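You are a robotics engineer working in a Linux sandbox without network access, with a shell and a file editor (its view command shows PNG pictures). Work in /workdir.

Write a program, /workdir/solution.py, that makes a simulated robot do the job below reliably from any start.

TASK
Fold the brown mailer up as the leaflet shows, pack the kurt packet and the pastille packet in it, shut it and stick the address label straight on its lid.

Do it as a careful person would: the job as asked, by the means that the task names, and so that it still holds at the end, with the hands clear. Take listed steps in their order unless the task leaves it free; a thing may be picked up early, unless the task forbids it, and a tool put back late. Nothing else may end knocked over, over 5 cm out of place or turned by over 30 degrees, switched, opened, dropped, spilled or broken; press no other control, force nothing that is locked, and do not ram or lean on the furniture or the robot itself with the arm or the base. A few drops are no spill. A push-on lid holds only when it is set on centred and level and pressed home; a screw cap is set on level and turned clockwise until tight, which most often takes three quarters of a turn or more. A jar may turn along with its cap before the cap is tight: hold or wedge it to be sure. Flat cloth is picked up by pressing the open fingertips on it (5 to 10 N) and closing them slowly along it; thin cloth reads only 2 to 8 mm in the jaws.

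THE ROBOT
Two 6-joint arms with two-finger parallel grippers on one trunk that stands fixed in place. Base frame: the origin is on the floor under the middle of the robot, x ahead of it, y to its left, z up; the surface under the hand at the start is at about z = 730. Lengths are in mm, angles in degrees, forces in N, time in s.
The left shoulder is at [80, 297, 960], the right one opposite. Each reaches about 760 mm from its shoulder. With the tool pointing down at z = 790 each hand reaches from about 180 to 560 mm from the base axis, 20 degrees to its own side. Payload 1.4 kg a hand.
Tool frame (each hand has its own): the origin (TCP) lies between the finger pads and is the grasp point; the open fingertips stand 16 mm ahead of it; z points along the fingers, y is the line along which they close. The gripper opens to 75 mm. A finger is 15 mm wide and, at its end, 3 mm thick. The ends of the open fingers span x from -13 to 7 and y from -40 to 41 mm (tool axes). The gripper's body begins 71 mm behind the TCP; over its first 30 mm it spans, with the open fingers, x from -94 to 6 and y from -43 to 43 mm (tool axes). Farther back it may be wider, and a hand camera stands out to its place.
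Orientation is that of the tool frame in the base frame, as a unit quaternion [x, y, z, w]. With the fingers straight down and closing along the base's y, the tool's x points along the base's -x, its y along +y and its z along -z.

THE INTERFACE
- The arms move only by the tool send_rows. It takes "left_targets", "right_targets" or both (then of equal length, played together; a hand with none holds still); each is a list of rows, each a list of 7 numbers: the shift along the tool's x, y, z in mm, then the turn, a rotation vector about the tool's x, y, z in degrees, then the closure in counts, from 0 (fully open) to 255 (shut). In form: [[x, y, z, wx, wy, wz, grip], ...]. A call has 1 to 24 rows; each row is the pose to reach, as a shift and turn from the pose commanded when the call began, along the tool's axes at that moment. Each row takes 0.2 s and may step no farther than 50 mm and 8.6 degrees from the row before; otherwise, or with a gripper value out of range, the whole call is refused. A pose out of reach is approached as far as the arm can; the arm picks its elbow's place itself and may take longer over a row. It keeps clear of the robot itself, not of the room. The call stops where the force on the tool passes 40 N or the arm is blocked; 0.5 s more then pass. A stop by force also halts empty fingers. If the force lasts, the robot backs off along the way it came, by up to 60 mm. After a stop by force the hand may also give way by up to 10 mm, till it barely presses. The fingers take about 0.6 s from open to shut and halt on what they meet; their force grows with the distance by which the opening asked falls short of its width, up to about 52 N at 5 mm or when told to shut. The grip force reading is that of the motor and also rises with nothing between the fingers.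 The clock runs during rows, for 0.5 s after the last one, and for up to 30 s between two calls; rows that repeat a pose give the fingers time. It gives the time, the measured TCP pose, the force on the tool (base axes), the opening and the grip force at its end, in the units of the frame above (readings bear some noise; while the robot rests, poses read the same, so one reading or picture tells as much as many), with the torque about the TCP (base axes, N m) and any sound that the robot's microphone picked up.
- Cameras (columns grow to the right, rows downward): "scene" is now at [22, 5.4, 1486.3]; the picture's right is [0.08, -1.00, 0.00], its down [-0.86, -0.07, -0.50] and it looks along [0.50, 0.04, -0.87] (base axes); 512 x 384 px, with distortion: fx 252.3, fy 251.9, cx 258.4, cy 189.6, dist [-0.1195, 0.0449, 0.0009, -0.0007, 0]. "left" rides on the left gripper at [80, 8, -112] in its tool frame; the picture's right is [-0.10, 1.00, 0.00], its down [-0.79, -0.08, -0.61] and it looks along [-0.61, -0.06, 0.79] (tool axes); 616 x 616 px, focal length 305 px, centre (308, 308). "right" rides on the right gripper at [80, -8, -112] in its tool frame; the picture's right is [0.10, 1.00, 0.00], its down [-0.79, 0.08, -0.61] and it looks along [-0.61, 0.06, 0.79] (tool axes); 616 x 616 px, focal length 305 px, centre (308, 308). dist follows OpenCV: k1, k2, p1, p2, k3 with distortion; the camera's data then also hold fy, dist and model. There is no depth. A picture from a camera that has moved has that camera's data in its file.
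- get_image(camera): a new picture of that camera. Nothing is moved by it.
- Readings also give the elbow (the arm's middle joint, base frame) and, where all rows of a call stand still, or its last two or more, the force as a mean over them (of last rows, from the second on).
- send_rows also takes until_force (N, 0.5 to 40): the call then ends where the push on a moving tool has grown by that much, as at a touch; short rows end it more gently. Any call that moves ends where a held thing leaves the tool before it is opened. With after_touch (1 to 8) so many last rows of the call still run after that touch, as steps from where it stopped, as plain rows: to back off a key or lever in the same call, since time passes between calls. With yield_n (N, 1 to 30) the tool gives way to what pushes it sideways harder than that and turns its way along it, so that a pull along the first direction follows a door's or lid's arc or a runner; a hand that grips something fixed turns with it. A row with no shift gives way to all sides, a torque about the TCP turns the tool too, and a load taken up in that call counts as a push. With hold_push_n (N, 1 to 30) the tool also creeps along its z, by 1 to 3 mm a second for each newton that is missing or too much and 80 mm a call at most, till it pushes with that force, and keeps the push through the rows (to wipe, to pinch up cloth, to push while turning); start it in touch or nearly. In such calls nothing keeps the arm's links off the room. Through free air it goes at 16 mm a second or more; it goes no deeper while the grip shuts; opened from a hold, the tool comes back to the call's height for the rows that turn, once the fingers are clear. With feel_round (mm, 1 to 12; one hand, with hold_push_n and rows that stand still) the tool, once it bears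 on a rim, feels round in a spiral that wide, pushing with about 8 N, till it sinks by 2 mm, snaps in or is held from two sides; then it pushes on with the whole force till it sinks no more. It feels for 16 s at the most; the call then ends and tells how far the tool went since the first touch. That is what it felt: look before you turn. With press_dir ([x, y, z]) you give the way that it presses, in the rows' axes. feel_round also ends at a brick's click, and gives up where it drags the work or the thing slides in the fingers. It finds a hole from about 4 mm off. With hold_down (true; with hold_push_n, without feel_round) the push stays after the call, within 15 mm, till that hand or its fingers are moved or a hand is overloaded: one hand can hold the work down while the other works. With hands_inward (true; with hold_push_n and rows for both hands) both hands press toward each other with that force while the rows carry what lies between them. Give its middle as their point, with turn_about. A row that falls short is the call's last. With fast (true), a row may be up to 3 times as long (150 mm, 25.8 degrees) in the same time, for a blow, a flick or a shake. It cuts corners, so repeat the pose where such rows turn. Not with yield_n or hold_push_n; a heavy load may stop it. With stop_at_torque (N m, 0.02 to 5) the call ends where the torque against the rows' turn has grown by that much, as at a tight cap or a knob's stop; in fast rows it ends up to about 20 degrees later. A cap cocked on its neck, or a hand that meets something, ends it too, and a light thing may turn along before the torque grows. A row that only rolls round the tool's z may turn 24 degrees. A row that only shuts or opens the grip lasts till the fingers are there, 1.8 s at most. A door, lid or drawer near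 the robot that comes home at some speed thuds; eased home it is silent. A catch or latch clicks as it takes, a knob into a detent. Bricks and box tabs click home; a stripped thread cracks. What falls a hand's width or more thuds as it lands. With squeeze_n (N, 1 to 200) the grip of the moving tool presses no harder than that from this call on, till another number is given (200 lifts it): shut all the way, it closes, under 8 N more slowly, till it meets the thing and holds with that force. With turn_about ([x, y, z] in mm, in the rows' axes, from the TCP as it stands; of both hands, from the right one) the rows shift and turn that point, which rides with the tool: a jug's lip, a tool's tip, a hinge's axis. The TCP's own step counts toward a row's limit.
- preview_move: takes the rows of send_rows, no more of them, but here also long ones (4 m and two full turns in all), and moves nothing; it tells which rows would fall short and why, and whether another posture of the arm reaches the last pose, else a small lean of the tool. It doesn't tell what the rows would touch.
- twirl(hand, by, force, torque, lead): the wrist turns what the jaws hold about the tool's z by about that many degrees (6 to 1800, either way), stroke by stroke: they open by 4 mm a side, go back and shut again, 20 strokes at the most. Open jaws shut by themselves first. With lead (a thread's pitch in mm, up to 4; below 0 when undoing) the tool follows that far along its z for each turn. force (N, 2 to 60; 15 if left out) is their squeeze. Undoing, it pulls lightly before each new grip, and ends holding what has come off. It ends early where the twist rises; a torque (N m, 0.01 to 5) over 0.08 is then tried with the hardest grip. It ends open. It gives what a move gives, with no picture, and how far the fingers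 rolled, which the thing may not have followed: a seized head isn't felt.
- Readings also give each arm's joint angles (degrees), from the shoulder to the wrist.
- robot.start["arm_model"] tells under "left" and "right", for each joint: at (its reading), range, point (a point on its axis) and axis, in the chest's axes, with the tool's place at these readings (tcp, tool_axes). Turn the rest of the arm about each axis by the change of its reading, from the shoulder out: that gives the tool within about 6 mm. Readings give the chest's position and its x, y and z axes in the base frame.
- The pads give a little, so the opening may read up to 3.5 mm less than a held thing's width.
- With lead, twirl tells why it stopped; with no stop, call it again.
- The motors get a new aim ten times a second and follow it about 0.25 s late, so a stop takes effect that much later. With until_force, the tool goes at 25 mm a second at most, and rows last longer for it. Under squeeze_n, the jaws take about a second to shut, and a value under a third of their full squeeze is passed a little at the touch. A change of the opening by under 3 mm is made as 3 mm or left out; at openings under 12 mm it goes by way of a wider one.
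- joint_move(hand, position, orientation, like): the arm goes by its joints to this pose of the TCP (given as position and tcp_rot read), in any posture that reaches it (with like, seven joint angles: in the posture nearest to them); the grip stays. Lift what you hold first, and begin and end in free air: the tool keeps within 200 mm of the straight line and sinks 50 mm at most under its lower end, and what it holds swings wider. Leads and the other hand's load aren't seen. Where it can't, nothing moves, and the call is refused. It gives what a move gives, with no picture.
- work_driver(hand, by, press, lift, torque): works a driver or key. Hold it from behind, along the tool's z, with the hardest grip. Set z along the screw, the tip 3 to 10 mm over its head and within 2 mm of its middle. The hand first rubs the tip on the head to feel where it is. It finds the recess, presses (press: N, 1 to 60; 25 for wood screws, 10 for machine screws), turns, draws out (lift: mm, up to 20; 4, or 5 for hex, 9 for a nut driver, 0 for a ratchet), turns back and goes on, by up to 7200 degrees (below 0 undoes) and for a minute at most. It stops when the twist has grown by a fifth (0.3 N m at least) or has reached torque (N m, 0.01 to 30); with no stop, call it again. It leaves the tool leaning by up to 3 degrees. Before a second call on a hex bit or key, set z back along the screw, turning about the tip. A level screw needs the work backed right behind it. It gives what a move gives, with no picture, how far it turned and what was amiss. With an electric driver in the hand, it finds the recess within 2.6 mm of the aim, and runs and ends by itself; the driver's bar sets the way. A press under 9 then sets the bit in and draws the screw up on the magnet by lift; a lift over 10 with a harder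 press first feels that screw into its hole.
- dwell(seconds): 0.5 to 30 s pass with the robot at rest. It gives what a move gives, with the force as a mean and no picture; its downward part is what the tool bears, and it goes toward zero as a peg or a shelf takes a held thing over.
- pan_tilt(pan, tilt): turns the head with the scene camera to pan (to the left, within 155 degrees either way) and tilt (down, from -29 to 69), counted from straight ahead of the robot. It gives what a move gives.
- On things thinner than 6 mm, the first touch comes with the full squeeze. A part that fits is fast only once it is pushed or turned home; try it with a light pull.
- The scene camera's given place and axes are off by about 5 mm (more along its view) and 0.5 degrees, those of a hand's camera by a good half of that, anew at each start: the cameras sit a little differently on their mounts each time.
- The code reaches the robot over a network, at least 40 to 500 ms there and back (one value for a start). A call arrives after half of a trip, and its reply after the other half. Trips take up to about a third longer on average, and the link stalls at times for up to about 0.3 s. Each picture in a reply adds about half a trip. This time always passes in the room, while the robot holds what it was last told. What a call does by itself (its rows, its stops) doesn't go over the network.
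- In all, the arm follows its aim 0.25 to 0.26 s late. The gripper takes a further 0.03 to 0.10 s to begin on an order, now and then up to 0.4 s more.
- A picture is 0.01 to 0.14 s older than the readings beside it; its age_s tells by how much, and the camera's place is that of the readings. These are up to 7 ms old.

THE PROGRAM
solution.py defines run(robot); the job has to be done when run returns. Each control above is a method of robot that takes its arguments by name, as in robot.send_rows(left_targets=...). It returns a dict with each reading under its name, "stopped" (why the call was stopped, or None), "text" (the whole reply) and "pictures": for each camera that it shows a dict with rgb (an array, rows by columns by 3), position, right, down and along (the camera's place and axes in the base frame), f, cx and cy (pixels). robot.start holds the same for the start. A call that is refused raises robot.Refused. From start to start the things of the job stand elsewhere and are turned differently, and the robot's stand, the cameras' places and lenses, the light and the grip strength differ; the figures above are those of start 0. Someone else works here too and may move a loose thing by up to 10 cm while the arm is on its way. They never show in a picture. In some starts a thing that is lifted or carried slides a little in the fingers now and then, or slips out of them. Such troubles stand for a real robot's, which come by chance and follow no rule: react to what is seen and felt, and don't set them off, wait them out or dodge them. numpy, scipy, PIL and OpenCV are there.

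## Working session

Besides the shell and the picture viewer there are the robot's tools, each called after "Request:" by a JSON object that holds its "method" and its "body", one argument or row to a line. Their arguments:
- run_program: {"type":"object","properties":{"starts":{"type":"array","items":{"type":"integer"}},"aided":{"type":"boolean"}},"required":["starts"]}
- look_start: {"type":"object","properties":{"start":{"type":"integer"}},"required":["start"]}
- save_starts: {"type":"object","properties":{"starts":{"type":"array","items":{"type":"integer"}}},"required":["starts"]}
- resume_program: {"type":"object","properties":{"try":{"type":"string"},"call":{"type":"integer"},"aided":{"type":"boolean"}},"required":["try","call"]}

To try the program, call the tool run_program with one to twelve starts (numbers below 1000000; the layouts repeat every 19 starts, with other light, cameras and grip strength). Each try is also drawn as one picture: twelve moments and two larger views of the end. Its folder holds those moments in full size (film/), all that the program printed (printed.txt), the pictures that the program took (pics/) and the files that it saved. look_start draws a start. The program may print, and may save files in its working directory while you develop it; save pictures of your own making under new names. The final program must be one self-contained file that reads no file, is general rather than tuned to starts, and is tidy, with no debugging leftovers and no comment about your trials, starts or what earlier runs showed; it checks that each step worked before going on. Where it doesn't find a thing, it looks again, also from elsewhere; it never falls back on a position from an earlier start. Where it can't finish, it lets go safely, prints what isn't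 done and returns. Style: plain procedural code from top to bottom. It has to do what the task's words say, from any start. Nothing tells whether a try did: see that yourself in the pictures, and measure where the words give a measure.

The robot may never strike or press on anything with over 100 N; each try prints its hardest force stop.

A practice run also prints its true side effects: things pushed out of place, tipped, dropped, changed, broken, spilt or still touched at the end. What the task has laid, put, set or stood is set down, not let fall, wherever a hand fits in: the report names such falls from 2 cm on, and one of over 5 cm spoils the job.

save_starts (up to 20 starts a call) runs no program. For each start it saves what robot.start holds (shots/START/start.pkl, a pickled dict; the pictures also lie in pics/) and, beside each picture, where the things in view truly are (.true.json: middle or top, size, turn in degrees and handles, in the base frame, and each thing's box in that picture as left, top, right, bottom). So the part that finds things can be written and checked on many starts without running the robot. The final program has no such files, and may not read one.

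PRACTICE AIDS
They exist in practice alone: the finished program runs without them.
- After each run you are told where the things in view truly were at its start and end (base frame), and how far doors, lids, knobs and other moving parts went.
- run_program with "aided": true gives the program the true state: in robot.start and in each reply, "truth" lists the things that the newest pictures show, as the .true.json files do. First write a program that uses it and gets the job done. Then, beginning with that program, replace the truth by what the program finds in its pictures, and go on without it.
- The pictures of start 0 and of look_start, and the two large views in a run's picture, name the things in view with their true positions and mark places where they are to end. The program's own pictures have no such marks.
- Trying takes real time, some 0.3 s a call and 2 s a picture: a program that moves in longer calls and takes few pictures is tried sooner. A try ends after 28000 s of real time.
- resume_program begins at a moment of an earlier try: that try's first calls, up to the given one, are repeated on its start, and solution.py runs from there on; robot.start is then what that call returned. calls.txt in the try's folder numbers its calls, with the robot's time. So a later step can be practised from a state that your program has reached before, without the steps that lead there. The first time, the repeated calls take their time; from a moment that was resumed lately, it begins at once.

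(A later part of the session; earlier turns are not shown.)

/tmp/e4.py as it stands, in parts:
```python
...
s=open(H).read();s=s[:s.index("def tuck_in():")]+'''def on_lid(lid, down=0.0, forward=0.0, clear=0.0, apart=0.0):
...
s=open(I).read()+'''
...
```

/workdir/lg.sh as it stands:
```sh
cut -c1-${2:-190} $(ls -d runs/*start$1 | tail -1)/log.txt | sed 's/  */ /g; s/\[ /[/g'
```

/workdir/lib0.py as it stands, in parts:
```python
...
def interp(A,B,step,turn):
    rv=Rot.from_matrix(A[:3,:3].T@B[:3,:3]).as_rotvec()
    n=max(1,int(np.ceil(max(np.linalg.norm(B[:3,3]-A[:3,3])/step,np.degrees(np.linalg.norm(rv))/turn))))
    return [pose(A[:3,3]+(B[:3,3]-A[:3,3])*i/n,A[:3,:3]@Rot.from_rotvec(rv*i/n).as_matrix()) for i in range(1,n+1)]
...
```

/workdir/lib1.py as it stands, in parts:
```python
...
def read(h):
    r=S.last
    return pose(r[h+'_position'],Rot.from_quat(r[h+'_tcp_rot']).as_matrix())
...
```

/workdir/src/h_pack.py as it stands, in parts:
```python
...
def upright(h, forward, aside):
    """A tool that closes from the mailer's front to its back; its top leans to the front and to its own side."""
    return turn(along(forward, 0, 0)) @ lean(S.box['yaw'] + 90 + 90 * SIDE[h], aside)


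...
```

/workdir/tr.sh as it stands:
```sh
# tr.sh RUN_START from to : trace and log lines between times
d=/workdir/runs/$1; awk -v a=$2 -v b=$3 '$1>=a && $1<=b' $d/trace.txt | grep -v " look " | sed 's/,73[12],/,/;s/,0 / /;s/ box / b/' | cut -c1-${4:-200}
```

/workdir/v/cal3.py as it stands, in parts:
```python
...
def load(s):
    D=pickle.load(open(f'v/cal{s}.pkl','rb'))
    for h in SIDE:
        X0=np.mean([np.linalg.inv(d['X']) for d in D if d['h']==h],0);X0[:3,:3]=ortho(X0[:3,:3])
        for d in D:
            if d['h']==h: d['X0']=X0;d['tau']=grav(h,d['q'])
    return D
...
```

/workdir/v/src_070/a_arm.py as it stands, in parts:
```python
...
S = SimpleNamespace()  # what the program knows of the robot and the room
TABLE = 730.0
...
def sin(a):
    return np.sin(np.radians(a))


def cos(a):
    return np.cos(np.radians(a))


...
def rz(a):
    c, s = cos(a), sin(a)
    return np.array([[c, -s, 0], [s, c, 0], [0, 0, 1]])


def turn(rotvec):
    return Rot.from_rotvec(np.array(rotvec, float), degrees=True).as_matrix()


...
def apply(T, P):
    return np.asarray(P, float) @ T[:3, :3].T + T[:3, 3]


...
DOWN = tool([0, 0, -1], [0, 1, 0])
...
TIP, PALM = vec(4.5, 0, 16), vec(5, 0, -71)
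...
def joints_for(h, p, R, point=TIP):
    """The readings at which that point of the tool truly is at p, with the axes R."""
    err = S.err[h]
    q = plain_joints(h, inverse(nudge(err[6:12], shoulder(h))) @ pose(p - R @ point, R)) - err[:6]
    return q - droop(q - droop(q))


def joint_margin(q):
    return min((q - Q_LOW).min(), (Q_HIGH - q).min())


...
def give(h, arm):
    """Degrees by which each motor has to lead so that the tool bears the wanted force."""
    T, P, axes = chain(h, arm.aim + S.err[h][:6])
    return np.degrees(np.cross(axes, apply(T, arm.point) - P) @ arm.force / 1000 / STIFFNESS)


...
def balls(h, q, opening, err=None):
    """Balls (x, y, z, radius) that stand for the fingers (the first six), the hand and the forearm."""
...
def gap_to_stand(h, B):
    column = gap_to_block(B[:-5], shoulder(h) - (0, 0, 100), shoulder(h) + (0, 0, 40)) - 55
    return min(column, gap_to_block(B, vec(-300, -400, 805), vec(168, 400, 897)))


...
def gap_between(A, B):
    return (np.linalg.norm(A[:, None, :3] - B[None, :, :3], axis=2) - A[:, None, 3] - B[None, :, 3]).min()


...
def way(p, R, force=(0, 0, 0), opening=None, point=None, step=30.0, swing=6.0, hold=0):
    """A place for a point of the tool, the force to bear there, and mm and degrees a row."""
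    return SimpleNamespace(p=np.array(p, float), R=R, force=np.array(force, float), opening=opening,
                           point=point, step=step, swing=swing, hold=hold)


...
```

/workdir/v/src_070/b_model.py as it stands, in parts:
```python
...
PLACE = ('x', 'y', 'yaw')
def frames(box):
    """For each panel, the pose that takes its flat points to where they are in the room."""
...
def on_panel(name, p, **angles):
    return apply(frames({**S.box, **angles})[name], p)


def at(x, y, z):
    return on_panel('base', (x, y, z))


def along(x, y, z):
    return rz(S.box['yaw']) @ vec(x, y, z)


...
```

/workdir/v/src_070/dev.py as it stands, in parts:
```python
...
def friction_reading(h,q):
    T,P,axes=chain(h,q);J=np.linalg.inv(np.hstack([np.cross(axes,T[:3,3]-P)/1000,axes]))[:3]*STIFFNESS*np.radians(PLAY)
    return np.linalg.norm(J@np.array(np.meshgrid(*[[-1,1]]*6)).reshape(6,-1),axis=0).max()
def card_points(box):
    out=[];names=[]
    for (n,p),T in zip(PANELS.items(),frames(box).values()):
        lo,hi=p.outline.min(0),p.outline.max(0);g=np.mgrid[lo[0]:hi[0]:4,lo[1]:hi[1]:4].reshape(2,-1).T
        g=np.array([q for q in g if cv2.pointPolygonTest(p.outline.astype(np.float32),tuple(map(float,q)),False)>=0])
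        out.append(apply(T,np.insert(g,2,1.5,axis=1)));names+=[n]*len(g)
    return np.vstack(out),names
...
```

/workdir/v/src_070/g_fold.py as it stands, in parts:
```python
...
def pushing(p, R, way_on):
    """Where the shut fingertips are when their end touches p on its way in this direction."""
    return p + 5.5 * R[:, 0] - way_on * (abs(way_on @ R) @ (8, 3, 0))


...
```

```bash
cd /workdir; cat v/gaps.py v/load.py; cat mocks.sh; sed -n '110,309p' src/f_drag.py | grep -n "^def \|\"\"\"" | cut -c1-170; sed -n '/^def is_at/,/^def /p;/^def plan_places/,/^def parking/p;/^def seek/,/^def park_packets/p' src/f_drag.py src/c_see.py src/d_calib.py; grep -a "TEXT" runs/070_start241/log.txt runs/070_start228/log.txt runs/070_start234/log.txt | grep -av click | cut -c1-330
```

```text
import sys,pickle,glob,os,numpy as np
os.chdir('/tmp');G={};exec(compile(open('/workdir/solution.py').read(),'solution.py','exec'),G);S=G['S'];globals().update(G)
def own_balls(h,T,opening):
    e=S.err[h];S.err[h]=np.zeros(18);q=plain_joints(h,T);B=balls(h,q-droop(q),opening);S.err[h]=e;return B
out=[]
def go(ways,**o):
    plans={h:plan_rows(h,w if isinstance(w,list) else [w]) for h,w in ways.items()};best=(999,)
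    for i in range(max(map(len,plans.values()))):
        A,B=[own_balls(h,a.sent,a.opening) for h in SIDE for a in [plans[h][min(i,len(plans[h])-1)] if h in plans else S.arm[h]]]
        D=np.linalg.norm(A[:,None,:3]-B[None,:,:3],axis=2)-A[:,None,3]-B[None,:,3];k=np.unravel_index(D.argmin(),D.shape)
        best=min(best,(round(D.min()),i+1,int(k[0]),int(k[1])))
    for h in plans: S.arm[h]=plans[h][-1]
    f=sys._getframe(1)
    while f.f_code.co_name in('move','go','fly'): f=f.f_back
    if best[0]<int(os.environ.get("T",45)): out.append('%s %s'%(f.f_code.co_name[:9],best))
    return True
G['go']=go;G['say']=lambda *a:out.append(str(a)) if 'apart' in str(a) else None;G['check_grip']=lambda *a:None;G['holds']=lambda *a:True;G['fine']=lambda *a:None;G['look']=lambda *a,**k:None
def cks(n):
    L=open(sorted(glob.glob(f'/workdir/runs/065_start{n}/log.txt'))[0],errors='ignore').read().split('\n')
    return {l.split()[1]:l.split()[2] for l in L if l.startswith('CHECKPOINT')}
if __name__=='__main__':
  for n in (212,224,225,227):
    c=cks(n)
    for name,fs in(('sideL',['lock_left_side']),('lockL',['lock_right_side']),('pack',['fold_wings','bend_tuck']),('wings',['curl_tuck']),('curl',['tuck_in'])):
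        if name not in c: continue
        vars(S).update(pickle.load(open(f'/workdir/ck/{n}_{float(c[name]):.1f}.pkl','rb')));out.clear();S.last['left_ft_force']=S.last['right_ft_force']=[0,0,30]
        for f in fs: G[f]()
        print(n,'; '.join(out))
import os,glob,sys;os.chdir('/workdir')
for _f in sorted(glob.glob('src/[a-y]_*.py'))+['src/dev.py']: exec(compile(open(_f).read(),_f,'exec'))
say=print
cd /workdir; for s in $*; do echo $s; done | xargs -P2 -I{} sh -c 'N=400 python3 v/mock.py {} > /tmp/mock_{}.txt 2>&1'
for s in $*; do echo "== $s $(grep -a places /tmp/mock_start$s/log.txt | sed 's/array//g')"; awk '/GAVE|arms|stand$|Error|File|feeder/ || (/friction/ && $6>36 && $4=="move")' /tmp/mock_$s.txt | head -10; done
1:    """The place nearest to the wish at which these points of the mailer are clear of the feeder and the leaflet."""
7:def best_path(P, start, goal, share=1.0, held=False):
8:    """Places from start to goal, bowed out so that the mailer touches nothing; unless it is held, it may turn either way."""
23:def best_stroke(path):
24:    """Tracks for two fingertips on the blank that take it as far along the path as the arms allow."""
46:def room_for_both(poses):
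51:def place_of(box):
55:def is_at(goal, leeway=1.0):
60:def drag_blank(goal):
76:def plan_places():
77:    """Where the mailer is to lie for its front and back, and for the rest; and the points that it sweeps on its way."""
89:def parking_spot(name, swept, must=False):
90:    """The nearest free spot to the left to which the packet can be pushed in a straight line, and how bad that spot is."""
107:def seek(name, h):
108:    """Looks for a thing with a hand's camera where it was last seen, else with the head, turned ever farther toward it."""
124:def hover(h, p, height):
125:    """Brings a hand's camera to see p a little short of the fingertips."""
143:def park_packets(swept):
144:    """Slides the packets out of the mailer's way and into good reach."""
155:def shove(name, spot):
156:    """Pushes a packet to this spot with the tips of the half-open fingers."""
189:def get_ready():
def is_at(goal, leeway=1.0):
    miss = place_of(S.box) - goal
    return np.hypot(*miss[:2]) < 15 * leeway and abs(wrap(miss[2])) < 5 * leeway


def drag_blank(goal):
def plan_places():
    """Where the mailer is to lie for its front and back, and for the rest; and the points that it sweeps on its way."""
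    flat = outline(S.box)
    walled = outline({**S.box, 'front': 75, 'back': 75})
    S.first_place = best_place(outline(S.box, [(x, -215) for x in (-10, 50, 110)]), (410, -15, -4), (20, 50, 6))
    hand = np.array([(250, -140), (250, -80), (300, -80), (325, -30), (330, 10), (325, 50)])
    S.place_for = {'right': best_place(np.vstack([walled, hand]), (430, 50, -90), (8, 60, 0)),
                   'left': best_place(np.minimum(np.vstack([walled, hand]), (200, 400)), (430, -35, -90), (8, 50, 0))}
    paths = [(flat, best_path(flat, place_of(S.box), S.first_place)), (walled, best_path(walled, S.first_place, S.place_for['right'], held=True))]
    hands = [laid(np.array([(-30, 350), (30, 350)]), S.first_place), laid(np.array([(-275, -30), (-275, 30)]), S.place_for['left'])]
    return np.vstack([laid(P, path).reshape(-1, 2) for P, path in paths] + hands)


def parking_spot(name, swept, must=False):
def seek(name, h):
    """Looks for a thing with a hand's camera where it was last seen, else with the head, turned ever farther toward it."""
    for attempt in range(4):
        last = S.things.get(name)
        aim = vec(430, 330 * SIDE[h], TABLE) if last is None else last.top
        hover(h, aim + (15 * attempt, -10 * attempt * SIDE[h], 0), 140 + 30 * attempt)
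        found = find_thing(take_view(h), name, near=None if last is None else last.top)
        if found:
            S.things[name] = found;say('  found',name,found.top,found.yaw,'%.2f'%found.score,[truth().get(name.replace('label','address label'),{}).get(k) for k in('centre','yaw')])
            return found
        fly({h: rest(h)})
        if attempt:
            heard(S.robot.pan_tilt(pan=(attempt - 1) * 15 * SIDE[h], tilt=58))
        S.things[name] = find_thing(take_view('scene'), name) or last;say('  not seen',name,S.things[name])
    raise GiveUp('the %s was not found' % name)


def hover(h, p, height):
    """Brings a hand's camera to see p a little short of the fingertips."""
    away = (p - shoulder(h))[:2]
    heading, reach = np.degrees(np.arctan2(away[1], away[0])), np.linalg.norm(away)

    def placing(angle, distance):
        return np.r_[shoulder(h)[:2] + distance * vec(cos(heading), sin(heading)), p[2] + height - 40], lean(heading + 180, angle)

    def cost(choice):
        tip, R = placing(*choice)
        _, down, ahead = apply(inverse(pose(tip - R @ TIP, R) @ S.mount[h]), p)
        q = joints_for(h, tip, R)
        spare = min(4 * (joint_margin(q) - 3), gap_to_stand(h, balls(h, q, 75)) - 25)
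        return abs(np.degrees(np.arctan2(down, ahead)) + 24) + abs(choice[0]) / 4 + ahead / 30 + max(0, -spare)

    tip, R = placing(*min(((angle, distance) for angle in range(-30, 31, 5) for distance in reach + np.arange(-200, 101, 20)), key=cost))
    fly({h: route(h, tip, R, opening=75, over=TABLE + 110) + [way(tip, R, hold=1)]})


def park_packets(swept):
runs/070_start241/log.txt:  TEXT 394.1 ['stopped in row 14 (right hand): the held thing left the tool; the commanded pose is now the measured one']
runs/070_start241/log.txt:  TEXT 416.0 ['stopped in row 16 (right hand): the held thing left the tool; the commanded pose is now the measured one']
runs/070_start241/log.txt:  TEXT 438.7 ['stopped in row 1 (right hand): the held thing left the tool; the commanded pose is now the measured one']
runs/070_start241/log.txt:  TEXT 570.2 ['right hand out of reach, approached as far as the arm can: row 5 (row 5: the arm would meet the other arm; short by 16.0 mm and 1.0 degrees)']
runs/070_start228/log.txt:  TEXT 341.2 ['stopped in row 8 (left hand): the force on the tool passed its limit at 44 N (the readings are from after the stop); the commanded pose is now the measured one']
runs/070_start228/log.txt:  TEXT 441.5 ['stopped in row 13 (right hand): the held thing left the tool; the commanded pose is now the measured one']
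runs/070_start228/log.txt:  TEXT 647.3 ['stopped in row 4 (left hand): the force on the tool passed its limit at 40 N (the readings are from after the stop); the commanded pose is now the measured one']
runs/070_start234/log.txt:  TEXT 427.3 ['stopped in row 13 (right hand): the held thing left the tool; the commanded pose is now the measured one']
runs/070_start234/log.txt:  TEXT 581.3 ['right hand out of reach, approached as far as the arm can: row 1 (row 1: joint 5 at its end (1 is at the shoulder); short by 17.0 mm and 2.0 degrees)']
```

```bash
cd /workdir; cat src/i_label.py
```

```text
# ---------------------------------------------------------------- the label

FREE = 79  # so much of the label's length stands out of the pinch


def on_label(T, grip, y, z, slope, opening=0.0, pull=0.0, **more):
    """A pinch for the near end of a label that lies at T; its lower fingertip is at (y, z), and the fingers slope so."""
    M = T[:3, :3] @ rx(-slope)
    R = tool(M @ vec(-sin(grip.skew), cos(grip.skew), 0), grip.camera * M[:, 2])
    return way(apply(T, (0, y, z)), R, -pull * T[:3, 1], opening=opening, point=(-1, -grip.camera * opening / 2, 16), swing=8.3, **more)


def scoop(T, grip):
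    """Ways that bring the lower finger up under the label's overhang and shut the other on it."""
    y, z, a = -50 + 14 * cos(grip.slope), -14 * sin(grip.slope), grip.slope
    ways = [on_label(T, grip, y - gap * sin(a) - back, z - gap * cos(a), a, 66) for gap, back in ((16, 18), (16, 0), (8, 0), (0, 0))]
    ways += [on_label(T, grip, y + 6 * sin(a), z + 6 * cos(a), a, 56)]
    return ways + [on_label(T, grip, -35, 3, a, opening) for opening in (44, 32, 20, 10, 0, 0, 0)]


def peel(T, grip):
    return [on_label(T, grip, -35 + 0.5 * s, 3 + 0.87 * s, np.interp(s, (0, 40), (grip.slope, 60))) for s in (6, 16, 26, 36, 46, 58, 70, 82, 96, 112, 130, 130, 130)]


def spare_for(w):
    q = joints_for('right', w.p, w.R, w.point)
    return min(4 * (joint_margin(q) - 3), gap_to_stand('right', balls('right', q, w.opening)) - 8)


def label_grip(T, lid):
    """The flattest and straightest pinch that the right hand can make both at the feeder and on the lid."""
    def cost(grip):
        spare = min(map(spare_for, scoop(T, grip)[::3] + peel(T, grip)[::4] + [on_label(lid, grip, -36, 4, 32, 10), on_label(lid, grip, -5, 70, 50)]))
        return grip.slope + 0.3 * abs(grip.skew) + 4 * max(0, 5 - spare)

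    return min((SimpleNamespace(camera=camera, skew=skew, slope=slope)
                for camera in (1, -1) for skew in range(-20, 46, 5) for slope in range(30, 76, 5)), key=cost)


def take_label():
    """Pinches the label's overhang and peels it off the feeder."""
    label = seek('label', 'right')
    T = pose(label.top, rz(label.yaw))
    grip = label_grip(T, lid_top());say('  label', label.top, label.yaw, grip, truth().get('address label'))
    ways = scoop(T, grip)
    fly({'right': route('right', ways[0].p + 60 * UP, ways[0].R, opening=66, point=ways[0].point, over=TABLE + 150)})
    move({'right': [way(ways[0].p + 20 * UP, ways[0].R)] + ways[:1] * 2});lab('before')
    move({'right': ways[1:5]+ways[4:5]});lab('scooped')
    move({'right': ways[5:]});lab('pinched')
    move({'right': peel(T, grip)});lab('peeled')
    return grip


def lay_label(grip):
    """Sets the label's far end on the lid and lays it down; the left hand holds it there while the pinch lets go."""
    def swung_down(angle, above=0.0, **more):
        return on_label(lid, grip, 50 - FREE * cos(angle), FREE * sin(angle) + above, 32, **more)

    def dab(y, press=6):
        return pin(apply(lid, (0, y, 0)), pressing, press)

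    lid = lid_top()
    pressing, first, near = upright('left', 0, 30), swung_down(37, 35), 50 - FREE
    fly({'right': route('right', first.p, first.R, point=first.point, over=lid[2, 3] + 125) + [way(first.p, first.R, hold=2)],
         'left': route('left', apply(lid, (-75, 30, 75)), upright('left', 8, 12), opening=0)});lab('over')
    move({'right': [swung_down(37, above) for above in (20, 10, 5, 2, 2)], 'left': [way(apply(lid, (-60, 40, 60)), pressing)]})
    move({'right': [swung_down(a, 3) for a in (31, 24, 17, 10, 4)] + [swung_down(0, 4, pull=0.5, hold=1)]});lab('laid')
    move({'left': [way(apply(lid, (-10, 38, 30)), pressing)] + dab(38) + [way(apply(lid, (0, 38, 12)), pressing)] + dab(16)
          + [way(apply(lid, (0, 16, 12)), pressing)] + dab(-6, 8)})
    move({'right': [on_label(lid, grip, near, 4, 32, opening) for opening in (8, 14, 14)]
          + [on_label(lid, grip, near - y, 4, 32, 14) for y in (7, 15, 25, 40)] + [on_label(lid, grip, near - 75, 40, 32, 14)]});lab('left go')
    move({'left': unpin('left', 15) + dab(-35) + unpin_from(dab(-35)[-1])})


def press_label():
    """Dabs the label down along both of its sides."""
    R, lid = lean(S.box['yaw'] - 90, 15), lid_top()
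    fly({'left': route('left', apply(lid, (0, 40, 30)), R, opening=52, over=TABLE + 120)})
    ways = []
    for y in (40, 20, 0, -20, -40):
        down = pin(apply(lid, (0, y - 6, 0)), R, 10)
        ways += down + unpin_from(down[-1], 14)
    move({'left': ways + [way(ways[-1].p + 50 * UP, R)]})


def unpin_from(pressed, rise=60):
    return [way(pressed.p, pressed.R, pressed.force / 3), way(pressed.p + 10 * UP, pressed.R), way(pressed.p + rise * UP, pressed.R)]


def lid_top():
    return pose(at(0, 1.7, 66), rz(S.box['yaw']))


def label_shows():
    """Whether the middle of the lid is much paler than its sides."""
    view = take_view('scene')
    middle, sides = (np.nanmedian(sample(view.red, pixels(view, camera_pose(view), apply(lid_top(), [(x, y, 0) for x in xs for y in range(-40, 41, 5)]))))
                     for xs in (range(-25, 26, 5), (-75, -70, -65, 65, 70, 75)));say('  label shows',middle,sides)
    return middle < sides - 0.25
```

```bash
cd /workdir; for s in 228 229 232 234 241; do echo == $s; grep -a -E -A1 "pressed|passed its limit" runs/070_start$s/log.txt | grep -av "^--\|again\|let go" | sed 's/  */ /g; s/boxtilt.*//' | cut -c1-150; grep -a "click" runs/070_start$s/log.txt | cut -c1-100; done; sh tr.sh 070_start238 329 352 200; sh tr.sh 070_start233 215 250 200; grep -a places runs/070_start23[38]/log.txt
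```

```text
== 228
 TEXT 341.2 ['stopped in row 8 (left hand): the force on the tool passed its limit at 44 N (the readings are from after the stop); the commanded pose 
 FAILED an arm met something
 pressed20 l t379.6 o90.4 t89.2 i91.3 F88.0 B84.5 tab x91.8 z1.3 tip [-96 -57 69] tilt 3 w11.5 g7 
2 [-5.1, 3.1, 30.8]
 pressed20 r t468.7 o90.3 t92.1 i88.3 F88.6 B88.5 tab x91.6 z0.9 tip [ 91 -65 66] tilt 1 w10.0 g7 
2 [-9.7, 0.9, 33.2]
 TEXT 647.3 ['stopped in row 4 (left hand): the force on the tool passed its limit at 40 N (the readings are from after the stop); the commanded pose 
 FAILED stage an arm met something
  TEXT 379.6 ['heard: click, click']
  TEXT 468.7 ['heard: click, click']
== 229
 pressed20 l t371.6 o90.4 t92.3 i88.1 F88.0 B88.0 tab x91.7 z0.9 tip [-96 -51 68] tilt 2 w9.9 g6 
2 [-4.8, 0.2, 30.0]
 pressed20 r t427.0 o90.4 t92.9 i87.5 F89.1 B88.0 tab x91.7 z0.8 tip [ 94 -58 69] tilt 1 w10.7 g6 
2 [-6.4, -1.8, 29.0]
  TEXT 371.6 ['heard: click, click']
  TEXT 424.3 ['heard: click, click']
== 232
 pressed20 l t354.2 o90.4 t81.2 i99.2 F88.0 B88.0 tab x91.7 z2.2 tip [-96 -48 70] tilt 2 w10.0 g8 
2 [-5.4, 3.0, 31.4]
 pressed20 r t410.7 o90.4 t93.0 i87.4 F88.1 B87.8 tab x91.7 z0.8 tip [ 93 -57 70] tilt 2 w10.8 g8 
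2 [-11.1, -2.8, 36.5]
 TEXT 411.5 ['stopped in row 1 (right hand): the force on the tool passed its limit at 44 N (the readings are from after the stop); the commanded pose
 FAILED an arm met something
  TEXT 354.2 ['heard: click, click']
  TEXT 410.7 ['heard: click, click']
== 234
 pressed20 l t400.6 o90.4 t80.1 i100.2 F88.0 B88.0 tab x91.6 z2.4 tip [-98 -52 70] tilt 1 w9.8 g7 
2 [-7.5, 1.9, 32.7]
 pressed20 r t453.9 o90.3 t85.0 i88.6 F88.9 B86.3 tab x84.2 z2.1 tip [ 92 -56 68] tilt 1 w9.8 g6 
2 [-6.9, 0.4, 32.0]
  TEXT 400.6 ['heard: click, click']
  TEXT 453.9 ['heard: click, click']
== 241
 pressed20 l t365.3 o90.2 t92.0 i88.5 F88.0 B84.8 tab x91.8 z0.9 tip [-95 -55 68] tilt 2 w9.9 g6 
2 [-5.7, -0.7, 31.1]
 pressed20 r t467.7 o90.0 t91.5 i88.9 F78.1 B87.4 tab x91.6 z1.0 tip [ 92 -52 68] tilt 2 w9.6 g4 
2 [-5.8, -1.1, 30.0]
  TEXT 365.3 ['heard: click, click']
  TEXT 467.7 ['heard: click, click']
334.2 fold_ears R 168,-118,36 o5,-7,-6 f2,2,3 w0 L 17,-19,26 o1,-8,-1 f1,1,2 w0 b432,178,-90 
341.5 fold_ears R 144,-42,103 o-5,1,2 f-1,-2,-3 w0 L 36,-20,2 o3,-4,-3 f0,0,16 w0 b438,194,-94 F52 feR26
344.1 fold_ears R 179,101,33 o3,-3,-2 f1,2,2 w0 b438,194,-94 
351.6 fold_ears R 139,61,111 o-3,4,3 f-1,0,-3 w0 b438,194,-94 B30 beR87 lid0
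218.9 fold_ears R 167,-118,34 o5,-8,-6 f1,2,3 w0 L 14,-18,23 o-1,-8,-4 f0,0,2 w0 b436,131,-90 
225.7 fold_ears R 141,-37,105 o-3,4,3 f-1,-2,-3 w0 L 28,-16,1 o-1,-3,-5 f1,1,16 w0 b441,144,-94 B42 F51 feR21
228.1 fold_ears R 174,103,35 o3,-3 f-2,2,2 w0 b441,144,-94,0 
234.6 fold_ears R 134,64,111 o-4,5,3 f-1,-1,-3 w0 b441,144,-94 B32 beR83
236.2 fold_ears L 32,2,117 o4,15,12 f-1,-1,-2 w0 b441,144,-94 
238.3 fold_ears L -187,-49,151 o-2,-2,1 f4,-9,-2 w0 R 215,-21,149 o1,-1,-1 f-5,8,-1 w0 b441,144,-94 
243.8 fold_ears R 169,-119,29 o5,-8,-7 f0,3,2 w0 L 18,-11,26 o3,-2,-1 f1,1,3 w0 b441,144,-94 
runs/070_start233/log.txt:places [410.  35.  -4.] {'right': array([430., 140., -90.]), 'left': array([430. ,   2.5, -90. ])}
runs/070_start238/log.txt:places [410.  85.  -4.] {'right': array([430., 185., -90.]), 'left': array([430. ,  52.5, -90. ])}
```

```bash
cd /workdir; sh lg.sh 234 200 | sed -n '/CHECKPOINT lockL/,/CHECKPOINT pack/p' | cut -c1-170; sh tr.sh 070_start234 440 470 170; grep -a -h -A1 "CHECKPOINT \(lockR\|pack\|wings\)" runs/070_start2{28,29,32,34,41}/log.txt | grep -av "^--"; tail -30 runs/070_start234/printed.txt | cut -c1-200
```

```text
CHECKPOINT lockL 408.4
 {tL80, oR36, feR82, feL90, oL90, beR86, iL100}
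 LOOK 16 t418 share 0.64 x 432(431) y 45(43) yaw -90(-90)
 roll r t423.6 o90.4 t42.5 i12.7 F87.0 B89.0 tab x40.8 z105.4 tip [81 27 73] tilt -43 w52.8 g0 boxtilt 1 z -763 -763 0.0
 TEXT 427.3 ['stopped in row 13 (right hand): the held thing left the tool; the commanded pose is now the measured one']
 FAILED an arm met something
 LOOK 17 t432 share 0.85 x 433(433) y 50(48) yaw -89(-89) right outer 49(49) right top 38(51) right inner 52(30) front 83(83) back 86(86)
 FAILED lock
 LOOK 18 t441 share 0.87 x 431(432) y 46(44) yaw -90(-90)
 roll r t447.8 o83.1 t38.4 i79.5 F87.4 B86.6 tab x43.0 z47.4 tip [85 25 52] tilt 2 w46.5 g4 boxtilt 1 z 1.0 2.0 0.0
 roll r t448.6 o86.0 t38.4 i70.2 F87.4 B86.6 tab x37.4 z54.2 tip [79 13 37] tilt 1 w43.8 g0 boxtilt 0 z 0.0 0.0 0.0
 roll r t450.8 o90.3 t38.4 i107.2 F87.1 B86.6 tab x58.0 z17.6 tip [95 4 16] tilt 1 w8.4 g55 boxtilt 0 z 0.0 0.0 0.0
 eased r t451.8 o90.2 t85.0 i105.7 F87.1 B86.6 tab x103.0 z2.9 tip [95 5 16] tilt 1 w9.4 g7 boxtilt 0 z 0.0 0.0 0.0
 TEXT 453.9 ['heard: click, click']
 pressed20 r t453.9 o90.3 t85.0 i88.6 F88.9 B86.3 tab x84.2 z2.1 tip [92 -56 68] tilt 1 w9.8 g6 boxtilt 0 z 0.0 -763 0.0
2 [-6.9, 0.4, 32.0]
 let go r t456.1 o89.6 t85.0 i87.1 F89.1 B86.3 tab x82.5 z2.5 tip [92 -40 147] tilt 1 w23.8 g0 boxtilt 0 z 0.0 -763 0.0
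 LOOK 19 t465 share 0.92 x 465(463) y 35(34) yaw -90(-90) right outer 91(90) right top 94(92) right inner 94(87) front 89(89) back 89(89)
CHECKPOINT lockR 465.1
 {wR18, tR92, tL77, oR90, iR87, oL90, iL102, beR90, beL90}
 found kurt packet [381. 395. 751.] 78.0 0.91 [[380.0, 394.0, 740.0], 77.0]
 grip 54.6 [371.2 397.1 735. ] 20.7
 at release 54.6
 LOOK 20 t489 share 0.95 x 465(463) y 36(34) yaw -90(-90)
 area kurt packet 5760 {'name': 'kurt packet', 'centre': [464.0, 60.0, 743.0], 'size': [55.0, 100.0, 21.0], 'yaw': 89.0, 'tilt': 0, 'foot_top_z': [733.0, 754.0]}
 found pastille packet [541. 348. 748.] 71.0 0.91 [[541.0, 346.0, 739.0], 72.0]
 grip 47.6 [531.5 351.3 735. ] 20.8
 at release 47.6
 LOOK 21 t512 share 0.94 x 465(463) y 36(35) yaw -90(-90)
 area pastille packet 5040 {'name': 'pastille packet', 'centre': [463.0, -1.0, 742.0], 'size': [48.0, 105.0, 18.0], 'yaw': 90.0, 'tilt': 0, 'foot_top_z': [733.0, 751.0]}
CHECKPOINT pack 512.3
443.6 roll_over R 202,16,89 o3,-8,-7 f1,1,3 w40 b431,44,-90 B87 oR49
447.8 roll_over R 87,21,52 o5,7,4 f9,-5,7 w46 L -94,-14,40 o1,1 f1,3,10 w8 b438,49,733,-87,1 beR89 feR89 iR80 oR83 wR37
448.6 roll_over R 81,10,37 o-2,-8,-4 f-1,1,4 w43 L -93,-13,40 o2,0 f2,3,11 w8 b435,48,-88,0 iL103 iR70 oR86 tL77 wR18
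450.8 roll_over R 97,1,16 o-2,-17,-7 f-2,-3,10 w8 L -93,-12,40 o1,2 f-1,1,10 w8 b435,49,-88,0 beR90 feR90 iR107 oR90
451.8 drop_tabs R 97,1,16 o-1,-17,-7 f-3,-3,8 w9 b435,49,-88 iR106
453.9 drop_tabs R 94,-60,68 o-4,-13,1 f-1,-7,32 w9 b436,49,-88 F89 iR89 tL78
456.1 drop_tabs R 94,-43,147 o-6,3,5 f0,-1,-4 w23 b436,50,-88 iR87 lid0
458.1 lock_right_side R 225,-37,159 o4,1,-1 f-1,-9,-2 w23 b436,50,-88 B89
460.1 slide_by_side L -96,-12,40 o2,0 f-3,-9,1 w8 b463,34,-90,0 
462.5 lock_right_side L -97,-35,112 o2,5,3 f0,3,-3 w35 b463,34,-90 iL102 tL77
464.1 lock_right_side L -207,-30,150 o-3,1 f0,-9,-2 w35 R 197,-36,151 o1,-1,1 f2,-9,-2 w23 b463,34,-90,0 
469.1 hover L -370,-70,122 o-3,-2,1 f3,-9 w74 b463,34,-90,0 tR92
CHECKPOINT lockR 480.2
    {wL1, wR14, tL88, tR92, oL90, oR90, iL91, iR87, beL90, beR90}
CHECKPOINT pack 530.1
    {tL88, wL1, wR14, tR92, feL90, oL90, iL91, beL90, oR90, iR87, beR90}
CHECKPOINT wings 561.3
    {wL88, wR88, tL87, tR92, feL90, tuck15, oL90, iL92, oR90, iR88, lid42}
CHECKPOINT lockR 438.6
    {tL90, tR93, oL90, oR90, iL89, iR87, beL90, beR90}
CHECKPOINT pack 502.1
    {tL90, tR93, feL90, oL90, iL89, beL90, oR90, iR87, beR90}
CHECKPOINT wings 532.7
    {wL87, tL90, wR87, feL90, tuck16, tR92, oL90, iL90, oR90, iR87, lid41}
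CHECKPOINT lockR 416.3
    {tR92, feR90, iR87, oR90, tL78, wR2, iL101, F89, oL90, feL90}
CHECKPOINT lockR 465.1
    {wR18, tR92, tL77, oR90, iR87, oL90, iL102, beR90, beL90}
CHECKPOINT pack 512.3
    {wR18, tL77, tR92, oL90, iL102, oR90, iR87, beL90, beR90}
CHECKPOINT wings 543.1
    {wL88, wR88, tL77, tR92, feL90, tuck14, oL90, iL102, oR90, iR88, lid42}
CHECKPOINT lockR 479.0
    {wR32, tR92, tL88, oR90, iR88, oL90, beR90, iL92, beL90, lid-2}
CHECKPOINT pack 529.4
    {wR32, tL88, tR92, oL90, iL92, oR90, iR88, beL90, beR90, lid-2}
CHECKPOINT wings 561.1
    {wL87, wR87, tL88, feL90, tuck17, tR91, oL90, iL92, oR90, iR88, lid40, F89}
```

```bash
cd /workdir; cat > v/orient.py <<'EOF'
exec(open('/workdir/v/load.py').read())
import itertools
vars(S).update(pickle.load(open('/workdir/ck/234_543.1.pkl','rb')))
def evalpose(h,w,tree,skip=6):
    pt=TIP if w.point is None else np.array(w.point,float)
    q=joints_for(h,w.p,w.R,pt);arm=SimpleNamespace(aim=q,point=pt,force=w.force);qs=q+1.08*give(h,arm)
    B=balls(h,q,0);d=(tree.query(B[skip:,:3])[0]-B[skip:,3]).min()
    return SimpleNamespace(m=min(joint_margin(q),joint_margin(qs)),card=d,table=(B[6:,2]-B[6:,3]).min()-TABLE,fr=friction_reading(h,q),stand=gap_to_stand(h,B),B=B,Bs=balls(h,qs,0))
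def on_edge(tuck,push,aside):
    slope = np.interp(S.box['lid'] + tuck, (105, 130, 165), (42, 35, 10))
    R, normal = turn(along(42 - slope, 0, 0)) @ turn(along(0, aside, 0)) @ rz(S.box['yaw'] + 90) @ DOWN, along(0, cos(slope), -sin(slope))
    back = np.interp(tuck, (20, 50, 124), (20, 25, 19))
    return way(on_panel('tuck', (3, 308, 0), tuck=tuck), R, push * normal, point=(-9 - 0.81 * back, 0, 16 - back))
for place in((463,40,-90),(440,40,-90),(440,40,-75),(425,40,-75),(440,70,-90)):
    S.box.update(zip(PLACE,place),lid=41,tuck=20);tree=cKDTree(card_points(S.box)[0]);print(place)
    for aside in(12,20):
        steps=[(25,1),(48,6.5),(56,6.8),(85,4.2),(124,4)]
        Rr=[evalpose('right',on_edge(t,p,aside),cKDTree(card_points({**S.box,'tuck':t})[0])) for t,p in steps]
        print('  right aside',aside,'margin %.0f card %.0f fr %.0f stand %.0f'%(min(r.m for r in Rr),min(r.card for r in Rr),max(r.fr for r in Rr),min(r.stand for r in Rr)))
        res=[]
        for ln,roll,fw in itertools.product((38,46,54),(0,15,30,45),(0,-8)):
            L=[evalpose('left',way(at(0,74,48),upright('left',fw,ln)@rz(-roll),0.6*p*along(0,-1,-0.6)),tree) for t,p in steps]
            g=min(min(gap_between(a.B,b.B),gap_between(a.Bs,b.Bs)) for a,b in zip(L,Rr))
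            res.append((round(g),ln,roll,fw,'m%.0f card%.0f tab%.0f fr%.0f'%(min(l.m for l in L),L[0].card,L[0].table,L[0].fr),min(l.m for l in L)>5 and L[0].card>6 and L[0].table>12))
        print('    now',res[0][:5]);print('    best',[r[:5] for r in sorted(res,reverse=True) if r[5]][:3])
EOF
python3 v/orient.py
```

```text
(463, 40, -90)
  right aside 12 margin 24 card 15 fr 22 stand 92
    now (26, 38, 0, 0, 'm38 card14 tab82 fr24')
    best [(83, 54, 45, -8, 'm12 card23 tab65 fr54'), (79, 54, 30, -8, 'm20 card25 tab54 fr38'), (76, 54, 45, 0, 'm34 card20 tab58 fr26')]
  right aside 20 margin 34 card 9 fr 19 stand 94
    now (28, 38, 0, 0, 'm38 card14 tab82 fr24')
    best [(83, 54, 45, -8, 'm12 card23 tab65 fr54'), (79, 54, 30, -8, 'm20 card25 tab54 fr38'), (77, 54, 45, 0, 'm34 card20 tab58 fr26')]
(440, 40, -90)
  right aside 12 margin 27 card 15 fr 19 stand 69
    now (26, 38, 0, 0, 'm44 card14 tab82 fr20')
    best [(83, 54, 45, -8, 'm31 card23 tab65 fr28'), (81, 46, 45, -8, 'm22 card21 tab84 fr36'), (79, 54, 30, -8, 'm36 card25 tab54 fr25')]
  right aside 20 margin 37 card 9 fr 17 stand 71
    now (27, 38, 0, 0, 'm44 card14 tab82 fr20')
    best [(82, 54, 45, -8, 'm31 card23 tab65 fr28'), (81, 46, 45, -8, 'm22 card21 tab84 fr36'), (79, 54, 30, -8, 'm36 card25 tab54 fr25')]
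(440, 40, -75)
  right aside 12 margin 23 card 15 fr 20 stand 82
    now (27, 38, 0, 0, 'm58 card14 tab82 fr16')
    best [(80, 54, 45, -8, 'm40 card23 tab65 fr17'), (79, 46, 45, -8, 'm46 card21 tab84 fr19'), (77, 54, 30, -8, 'm40 card25 tab54 fr17')]
  right aside 20 margin 29 card 9 fr 18 stand 88
    now (29, 38, 0, 0, 'm58 card14 tab82 fr16')
    best [(80, 54, 45, -8, 'm40 card23 tab65 fr17'), (79, 46, 45, -8, 'm46 card21 tab84 fr19'), (77, 54, 30, -8, 'm40 card25 tab54 fr17')]
(425, 40, -75)
  right aside 12 margin 25 card 15 fr 19 stand 67
    now (27, 38, 0, 0, 'm58 card14 tab82 fr15')
    best [(80, 54, 45, -8, 'm40 card23 tab65 fr16'), (79, 46, 45, -8, 'm46 card21 tab84 fr17'), (77, 54, 30, -8, 'm40 card25 tab54 fr16')]
  right aside 20 margin 32 card 9 fr 17 stand 73
    now (29, 38, 0, 0, 'm58 card14 tab82 fr15')
    best [(80, 54, 45, -8, 'm40 card23 tab65 fr16'), (78, 46, 45, -8, 'm46 card21 tab84 fr17'), (77, 38, 45, -8, 'm48 card15 tab97 fr19')]
(440, 70, -90)
  right aside 12 margin 24 card 15 fr 22 stand 69
    now (25, 38, 0, 0, 'm43 card14 tab82 fr19')
    best [(83, 54, 45, -8, 'm32 card23 tab65 fr28'), (79, 54, 30, -8, 'm36 card25 tab54 fr25'), (79, 46, 45, -8, 'm25 card21 tab84 fr33')]
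  right aside 20 margin 35 card 9 fr 19 stand 71
    now (26, 38, 0, 0, 'm43 card14 tab82 fr19')
    best [(82, 54, 45, -8, 'm32 card23 tab65 fr28'), (81, 46, 45, -8, 'm25 card21 tab84 fr33'), (79, 54, 30, -8, 'm36 card25 tab54 fr25')]
```

```bash
cd /workdir; python3 - <<'EOF'
src=open('v/orient.py').read().split('def on_edge')[0]
exec(src)
def on_tuck(lid,tuck,push,draw,aside,x=5):
    T, R = frames({**S.box, 'lid': lid, 'tuck': tuck})['tuck'], upright('right', np.clip(lid + tuck - 100, 18, 48), aside)
    return way(pushing(apply(T, (x, 290, 0)), R, T[:3, 2]), R, push * T[:3, 2] + draw * T[:3, 1])
def on_lid2(lid,down,forward,r,ln,roll,fw,x=0):
    T, R = frames({**S.box, 'lid': lid})['lid'], upright('left', fw, ln)@rz(-roll)
    return way(pushing(apply(T, (x, 127+r, 0)), R, T[:3, 2]), R, along(0, -forward, -down))
steps=[(44, 62, 0, 0, 1.5, 0.5),(46, 96, 3.3, 0, 4.2, 2.2),(52, 119, 5, 1, 5.5, 3),(66, 117, 4.8, 1.2, 5.4, 2.4),(71, 114, 4.6, 1, 5.5, 2.2)]
for place in((445,40,-90),(445,40,-80)):
    S.box.update(zip(PLACE,place));print(place)
    trees=[cKDTree(card_points({**S.box,'lid':s[0],'tuck':s[1]})[0]) for s in steps]
    for aside in(18,28):
        Rr=[evalpose('right',on_tuck(*s[:4],aside,0),t) for s,t in zip(steps,trees)]
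        print('  right aside',aside,'margin %.0f card %.0f fr %.0f stand %.0f'%(min(r.m for r in Rr),min(r.card for r in Rr),max(r.fr for r in Rr),min(r.stand for r in Rr)))
        for r in(45,62,90):
            res=[]
            for ln,roll,fw in itertools.product((38,46),(0,20,40),(0,-8)):
                L=[evalpose('left',on_lid2(s[0],s[4],s[5],r,ln,roll,fw),t) for s,t in zip(steps,trees)]
                G=[round(min(gap_between(a.B,b.B),gap_between(a.Bs,b.Bs))) for a,b in zip(L,Rr)]
                res.append((min(G),ln,roll,fw,'m%.0f card%.0f fr%.0f'%(min(l.m for l in L),min(l.card for l in L),max(l.fr for l in L)),min(l.m for l in L)>5 and min(l.card for l in L)>5))
            print('    r',r,'now',res[0][:5],'best',[r[:5] for r in sorted(res,reverse=True) if r[5]][:3])
EOF
```

```text
(445, 40, -90)
  right aside 18 margin 51 card 53 fr 15 stand 50
    r 45 now (32, 38, 0, 0, 'm43 card26 fr18') best [(45, 46, 40, -8, 'm34 card29 fr23'), (43, 38, 40, -8, 'm26 card27 fr28'), (41, 46, 20, -8, 'm36 card40 fr22')]
    r 62 now (24, 38, 0, 0, 'm44 card29 fr17') best [(32, 46, 40, -8, 'm35 card29 fr22'), (31, 46, 20, -8, 'm37 card40 fr20'), (31, 38, 40, -8, 'm27 card30 fr25')]
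    r 90 now (8, 38, 0, 0, 'm43 card44 fr16') best [(17, 46, 40, -8, 'm36 card40 fr20'), (15, 46, 20, -8, 'm37 card41 fr19'), (15, 46, 0, -8, 'm39 card42 fr18')]
  right aside 28 margin 43 card 49 fr 14 stand 50
    r 45 now (32, 38, 0, 0, 'm43 card26 fr18') best [(45, 46, 40, -8, 'm34 card29 fr23'), (43, 38, 40, -8, 'm26 card27 fr28'), (42, 46, 20, -8, 'm36 card40 fr22')]
    r 62 now (25, 38, 0, 0, 'm44 card29 fr17') best [(33, 46, 40, -8, 'm35 card29 fr22'), (32, 38, 40, -8, 'm27 card30 fr25'), (31, 46, 20, -8, 'm37 card40 fr20')]
    r 90 now (16, 38, 0, 0, 'm43 card44 fr16') best [(21, 46, 40, -8, 'm36 card40 fr20'), (20, 46, 20, -8, 'm37 card41 fr19'), (20, 46, 0, -8, 'm39 card42 fr18')]
(445, 40, -80)
  right aside 18 margin 44 card 53 fr 15 stand 55
    r 45 now (33, 38, 0, 0, 'm53 card26 fr16') best [(43, 46, 40, -8, 'm46 card29 fr18'), (41, 38, 40, -8, 'm39 card27 fr21'), (40, 46, 20, -8, 'm47 card40 fr17')]
    r 62 now (23, 38, 0, 0, 'm53 card29 fr16') best [(31, 46, 40, -8, 'm47 card29 fr17'), (29, 46, 20, -8, 'm47 card40 fr17'), (29, 38, 40, -8, 'm40 card30 fr20')]
    r 90 now (8, 38, 0, 0, 'm52 card44 fr15') best [(16, 46, 40, -8, 'm47 card40 fr17'), (16, 46, 0, -8, 'm48 card42 fr16'), (15, 46, 40, 0, 'm51 card39 fr15')]
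  right aside 28 margin 37 card 49 fr 14 stand 53
    r 45 now (34, 38, 0, 0, 'm53 card26 fr16') best [(43, 46, 40, -8, 'm46 card29 fr18'), (41, 46, 20, -8, 'm47 card40 fr17'), (41, 38, 40, -8, 'm39 card27 fr21')]
    r 62 now (26, 38, 0, 0, 'm53 card29 fr16') best [(32, 46, 40, -8, 'm47 card29 fr17'), (30, 46, 20, -8, 'm47 card40 fr17'), (30, 46, 0, -8, 'm48 card32 fr16')]
    r 90 now (16, 38, 0, 0, 'm52 card44 fr15') best [(22, 46, 0, -8, 'm48 card42 fr16'), (21, 46, 40, -8, 'm47 card40 fr17'), (21, 46, 20, 0, 'm52 card39 fr15')]
```

```bash
cd /workdir; python3 - <<'EOF'
src=open('v/orient.py').read().split('def on_edge')[0]
exec(src)
def on_tuck(lid,tuck,push,draw,aside,f0,f1,roll,x=0):
    T, R = frames({**S.box, 'lid': lid, 'tuck': tuck})['tuck'], upright('right', np.interp(lid + tuck, (105,150), (f0,f1)), aside)@rz(roll)
    return way(pushing(apply(T, (x, 290, 0)), R, T[:3, 2]), R, push * T[:3, 2] + draw * T[:3, 1])
def on_lid2(lid,down,forward,r,ln,roll,fw,x=0):
    T, R = frames({**S.box, 'lid': lid})['lid'], upright('left', fw, ln)@rz(-roll)
    return way(pushing(apply(T, (x, 127+r, 0)), R, T[:3, 2]), R, along(0, -forward, -down))
steps=[(44, 62, 0, 0, 1.5, 0.5),(46, 96, 3.3, 0, 4.2, 2.2),(52, 119, 5, 1, 5.5, 3),(66, 117, 4.8, 1.2, 5.4, 2.4),(71, 114, 4.6, 1, 5.5, 2.2)]
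for place in((445,40,-90),):
    S.box.update(zip(PLACE,place));print(place)
    trees=[cKDTree(card_points({**S.box,'lid':s[0],'tuck':s[1]})[0]) for s in steps]
    for aside,f0,f1,rr in itertools.product((18,),(18,32),(48,56),(-30,0,30)):
        Rr=[evalpose('right',on_tuck(*s[:4],aside,f0,f1,rr),t) for s,t in zip(steps,trees)]
        print('  right',aside,f0,f1,rr,'margin %.0f card %.0f fr %.0f stand %.0f'%(min(r.m for r in Rr),min(r.card for r in Rr),max(r.fr for r in Rr),min(r.stand for r in Rr)),end=' ')
        for r,ln,roll,fw in((50,44,25,-4),(62,44,25,-4),(90,44,25,-4)):
                L=[evalpose('left',on_lid2(s[0],s[4],s[5],r,ln,roll,fw),t) for s,t in zip(steps,trees)]
                print(r,[round(min(gap_between(a.B,b.B),gap_between(a.Bs,b.Bs))) for a,b in zip(L,Rr)],end=' ')
        print()
EOF
```

```text
(445, 40, -90)
  right 18 18 48 -30 margin 41 card 59 fr 14 stand 31 50 [73, 58, 40, 37, 38] 62 [68, 49, 32, 30, 30] 90 [50, 34, 20, 17, 16] 
  right 18 18 48 0 margin 51 card 53 fr 15 stand 50 50 [71, 58, 39, 35, 36] 62 [63, 50, 31, 29, 29] 90 [42, 34, 18, 14, 14] 
  right 18 18 48 30 margin 53 card 48 fr 15 stand 70 50 [59, 58, 37, 34, 34] 62 [48, 50, 30, 27, 27] 90 [23, 34, 17, 13, 12] 
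  right 18 18 56 -30 margin 37 card 64 fr 14 stand 9 50 [73, 58, 41, 39, 40] 62 [68, 50, 33, 32, 33] 90 [50, 34, 23, 20, 20] 
  right 18 18 56 0 margin 48 card 58 fr 15 stand 30 50 [71, 59, 40, 38, 39] 62 [63, 50, 33, 31, 32] 90 [42, 35, 21, 18, 17] 
  right 18 18 56 30 margin 48 card 52 fr 15 stand 47 50 [59, 60, 39, 37, 37] 62 [48, 51, 32, 30, 30] 90 [24, 35, 20, 16, 16] 
  right 18 32 48 -30 margin 41 card 59 fr 13 stand 31 50 [78, 58, 40, 37, 38] 62 [71, 49, 32, 30, 30] 90 [51, 34, 20, 17, 16] 
  right 18 32 48 0 margin 51 card 53 fr 14 stand 50 50 [77, 59, 39, 35, 36] 62 [72, 50, 31, 29, 29] 90 [53, 35, 18, 14, 14] 
  right 18 32 48 30 margin 53 card 48 fr 14 stand 70 50 [76, 59, 37, 34, 34] 62 [70, 50, 30, 27, 27] 90 [48, 35, 17, 13, 12] 
  right 18 32 56 -30 margin 37 card 64 fr 13 stand 9 50 [78, 59, 41, 39, 40] 62 [71, 50, 33, 32, 33] 90 [51, 34, 23, 20, 20] 
  right 18 32 56 0 margin 48 card 58 fr 14 stand 30 50 [77, 59, 40, 38, 39] 62 [72, 51, 33, 31, 32] 90 [53, 35, 21, 18, 17] 
  right 18 32 56 30 margin 48 card 52 fr 14 stand 47 50 [76, 60, 39, 37, 37] 62 [70, 52, 32, 30, 30] 90 [48, 36, 20, 16, 16] 
```

```bash
cd /workdir; ls v | tr '\n' ' '; echo; ls runs | tr '\n' ' ' | cut -c1-3000; echo; for d in $(grep -l "def tuck_in\|def shut_lid\|def lower_lid" runs/0[3-6]*/solution.py); do python3 - "$d" <<'EOF'
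import sys,re,hashlib
s=open(sys.argv[1]).read()
m=re.findall(r'\ndef (tuck_in|shut_lid|lower_lid)\(.*?\n    """(.*?)"""',s,re.S)
print(sys.argv[1].split('/')[1],[x[1][:130] for x in m][-1:])
EOF
done | uniq -f1
```

```text
a.jpg a.png acc.py b.png ba1.py ba2.py ba3.py ba4.py ba5.py ba_190.pkl ba_191.pkl ba_196.pkl ba_197.pkl ba_198.pkl ba_199.pkl ba_203.pkl ba_204.pkl ba_205.pkl ba_207.pkl c.png cal1.py cal16.pkl cal16.png cal2.py cal3.py cal35.pkl cal35.png cal54.pkl cal54.png caltest.py caltest2.py cam1.py col.py d1.py d2.py dry.py f_drag_040.py flex.py fr.py g_fold_040.py g_fold_innerfirst.py gaps.py gripmap.py h_pack_060.py h_pack_tuckfirst.py hand_shape.py inbox.py label1.py lay.png lay.py layouts.pkl lid2.py lidkin.py load.py m.png mkcal.py mock.py o1 o2 orient.py p.png palm.py scenes0.png scenes1.png scenes2.png src_062 src_063 src_065 src_069 src_070 survey21.pkl survey22.pkl survey24.pkl survey26.pkl survey27.pkl survey28.pkl survey29.pkl survey37.pkl t.jpg t1.py t2.py t3.py t4.py t5.py t6.py t7.py t8.py th5.py th6.py th7.py th8.py th9.py tips.png tips.py tips2.py tuck3.py tuck4.py 
002_start0 003_start0 004_start0 005_start0 005_start12 005_start7 007_start10 007_start29 007_start48 007_start67 008_start23 008_start4 008_start42 009_start12 009_start4 010_start12 010_start23 010_start31 010_start4 011_start1 011_start19 012_start12 012_start31 013_start12 013_start31 013_start50 014_start16 014_start35 014_start54 015_start16 015_start35 015_start54 016_start54 017_start54 018_start54 019_start16 019_start4 020_start54 021_start21 021_start22 021_start24 021_start26 021_start27 021_start28 021_start29 021_start37 022_start22 022_start29 022_start37 023_start117 023_start60 023_start79 023_start98 024_start29 025_start117 025_start60 025_start98 026_start29 027_start61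 028_start68 028_start80 029_start41 029_start56 030_start41 031_start24 031_start29 031_start56 032_start41 033_start41 034_start41 035_start41 036_start41 037_start41 038_start41 039_start41 040_start24 040_start41 040_start56 041_start24 041_start29 041_start41 041_start56 042_start24 043_start24 044_start56 045_start24 046_start24 047_start56 048_start56 049_start24 050_start41 051_start29 051_start41 051_start56 052_start56 053_start56 054_start29 054_start41 054_start56 055_start56 056_start56 057_start56 058_start56 059_start56 060_start56 061_start56 062_start56 063_start190 063_start191 063_start192 063_start196 063_start197 063_start198 063_start199 063_start202 063_start203 063_start204 063_start205 063_start207 064_start211 065_start209 065_start210 065_start212 065_start213 065_start214 065_start216 065_start218 065_start219 065_start220 065_start224 065_start225 065_start227 066_start209 067_start209 068_start209 069_start209 070_start228 070_start229 070_start230 070_start232 070_start233 070_start234 070_start235 070_start236 070_start237 070_start238 070_start240 070_start241 

058_start56 ['One fingertip bends the tuck under and leads its edge in behind the front wall; the other bears on the lid.']
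060_start56 ["The sloping back of one hand's fingers bends the tuck under and leads it in; the other hand bears on the lid."]
061_start56 ['One hand keeps the tuck bent under while the other lowers the lid and presses it home.']
```

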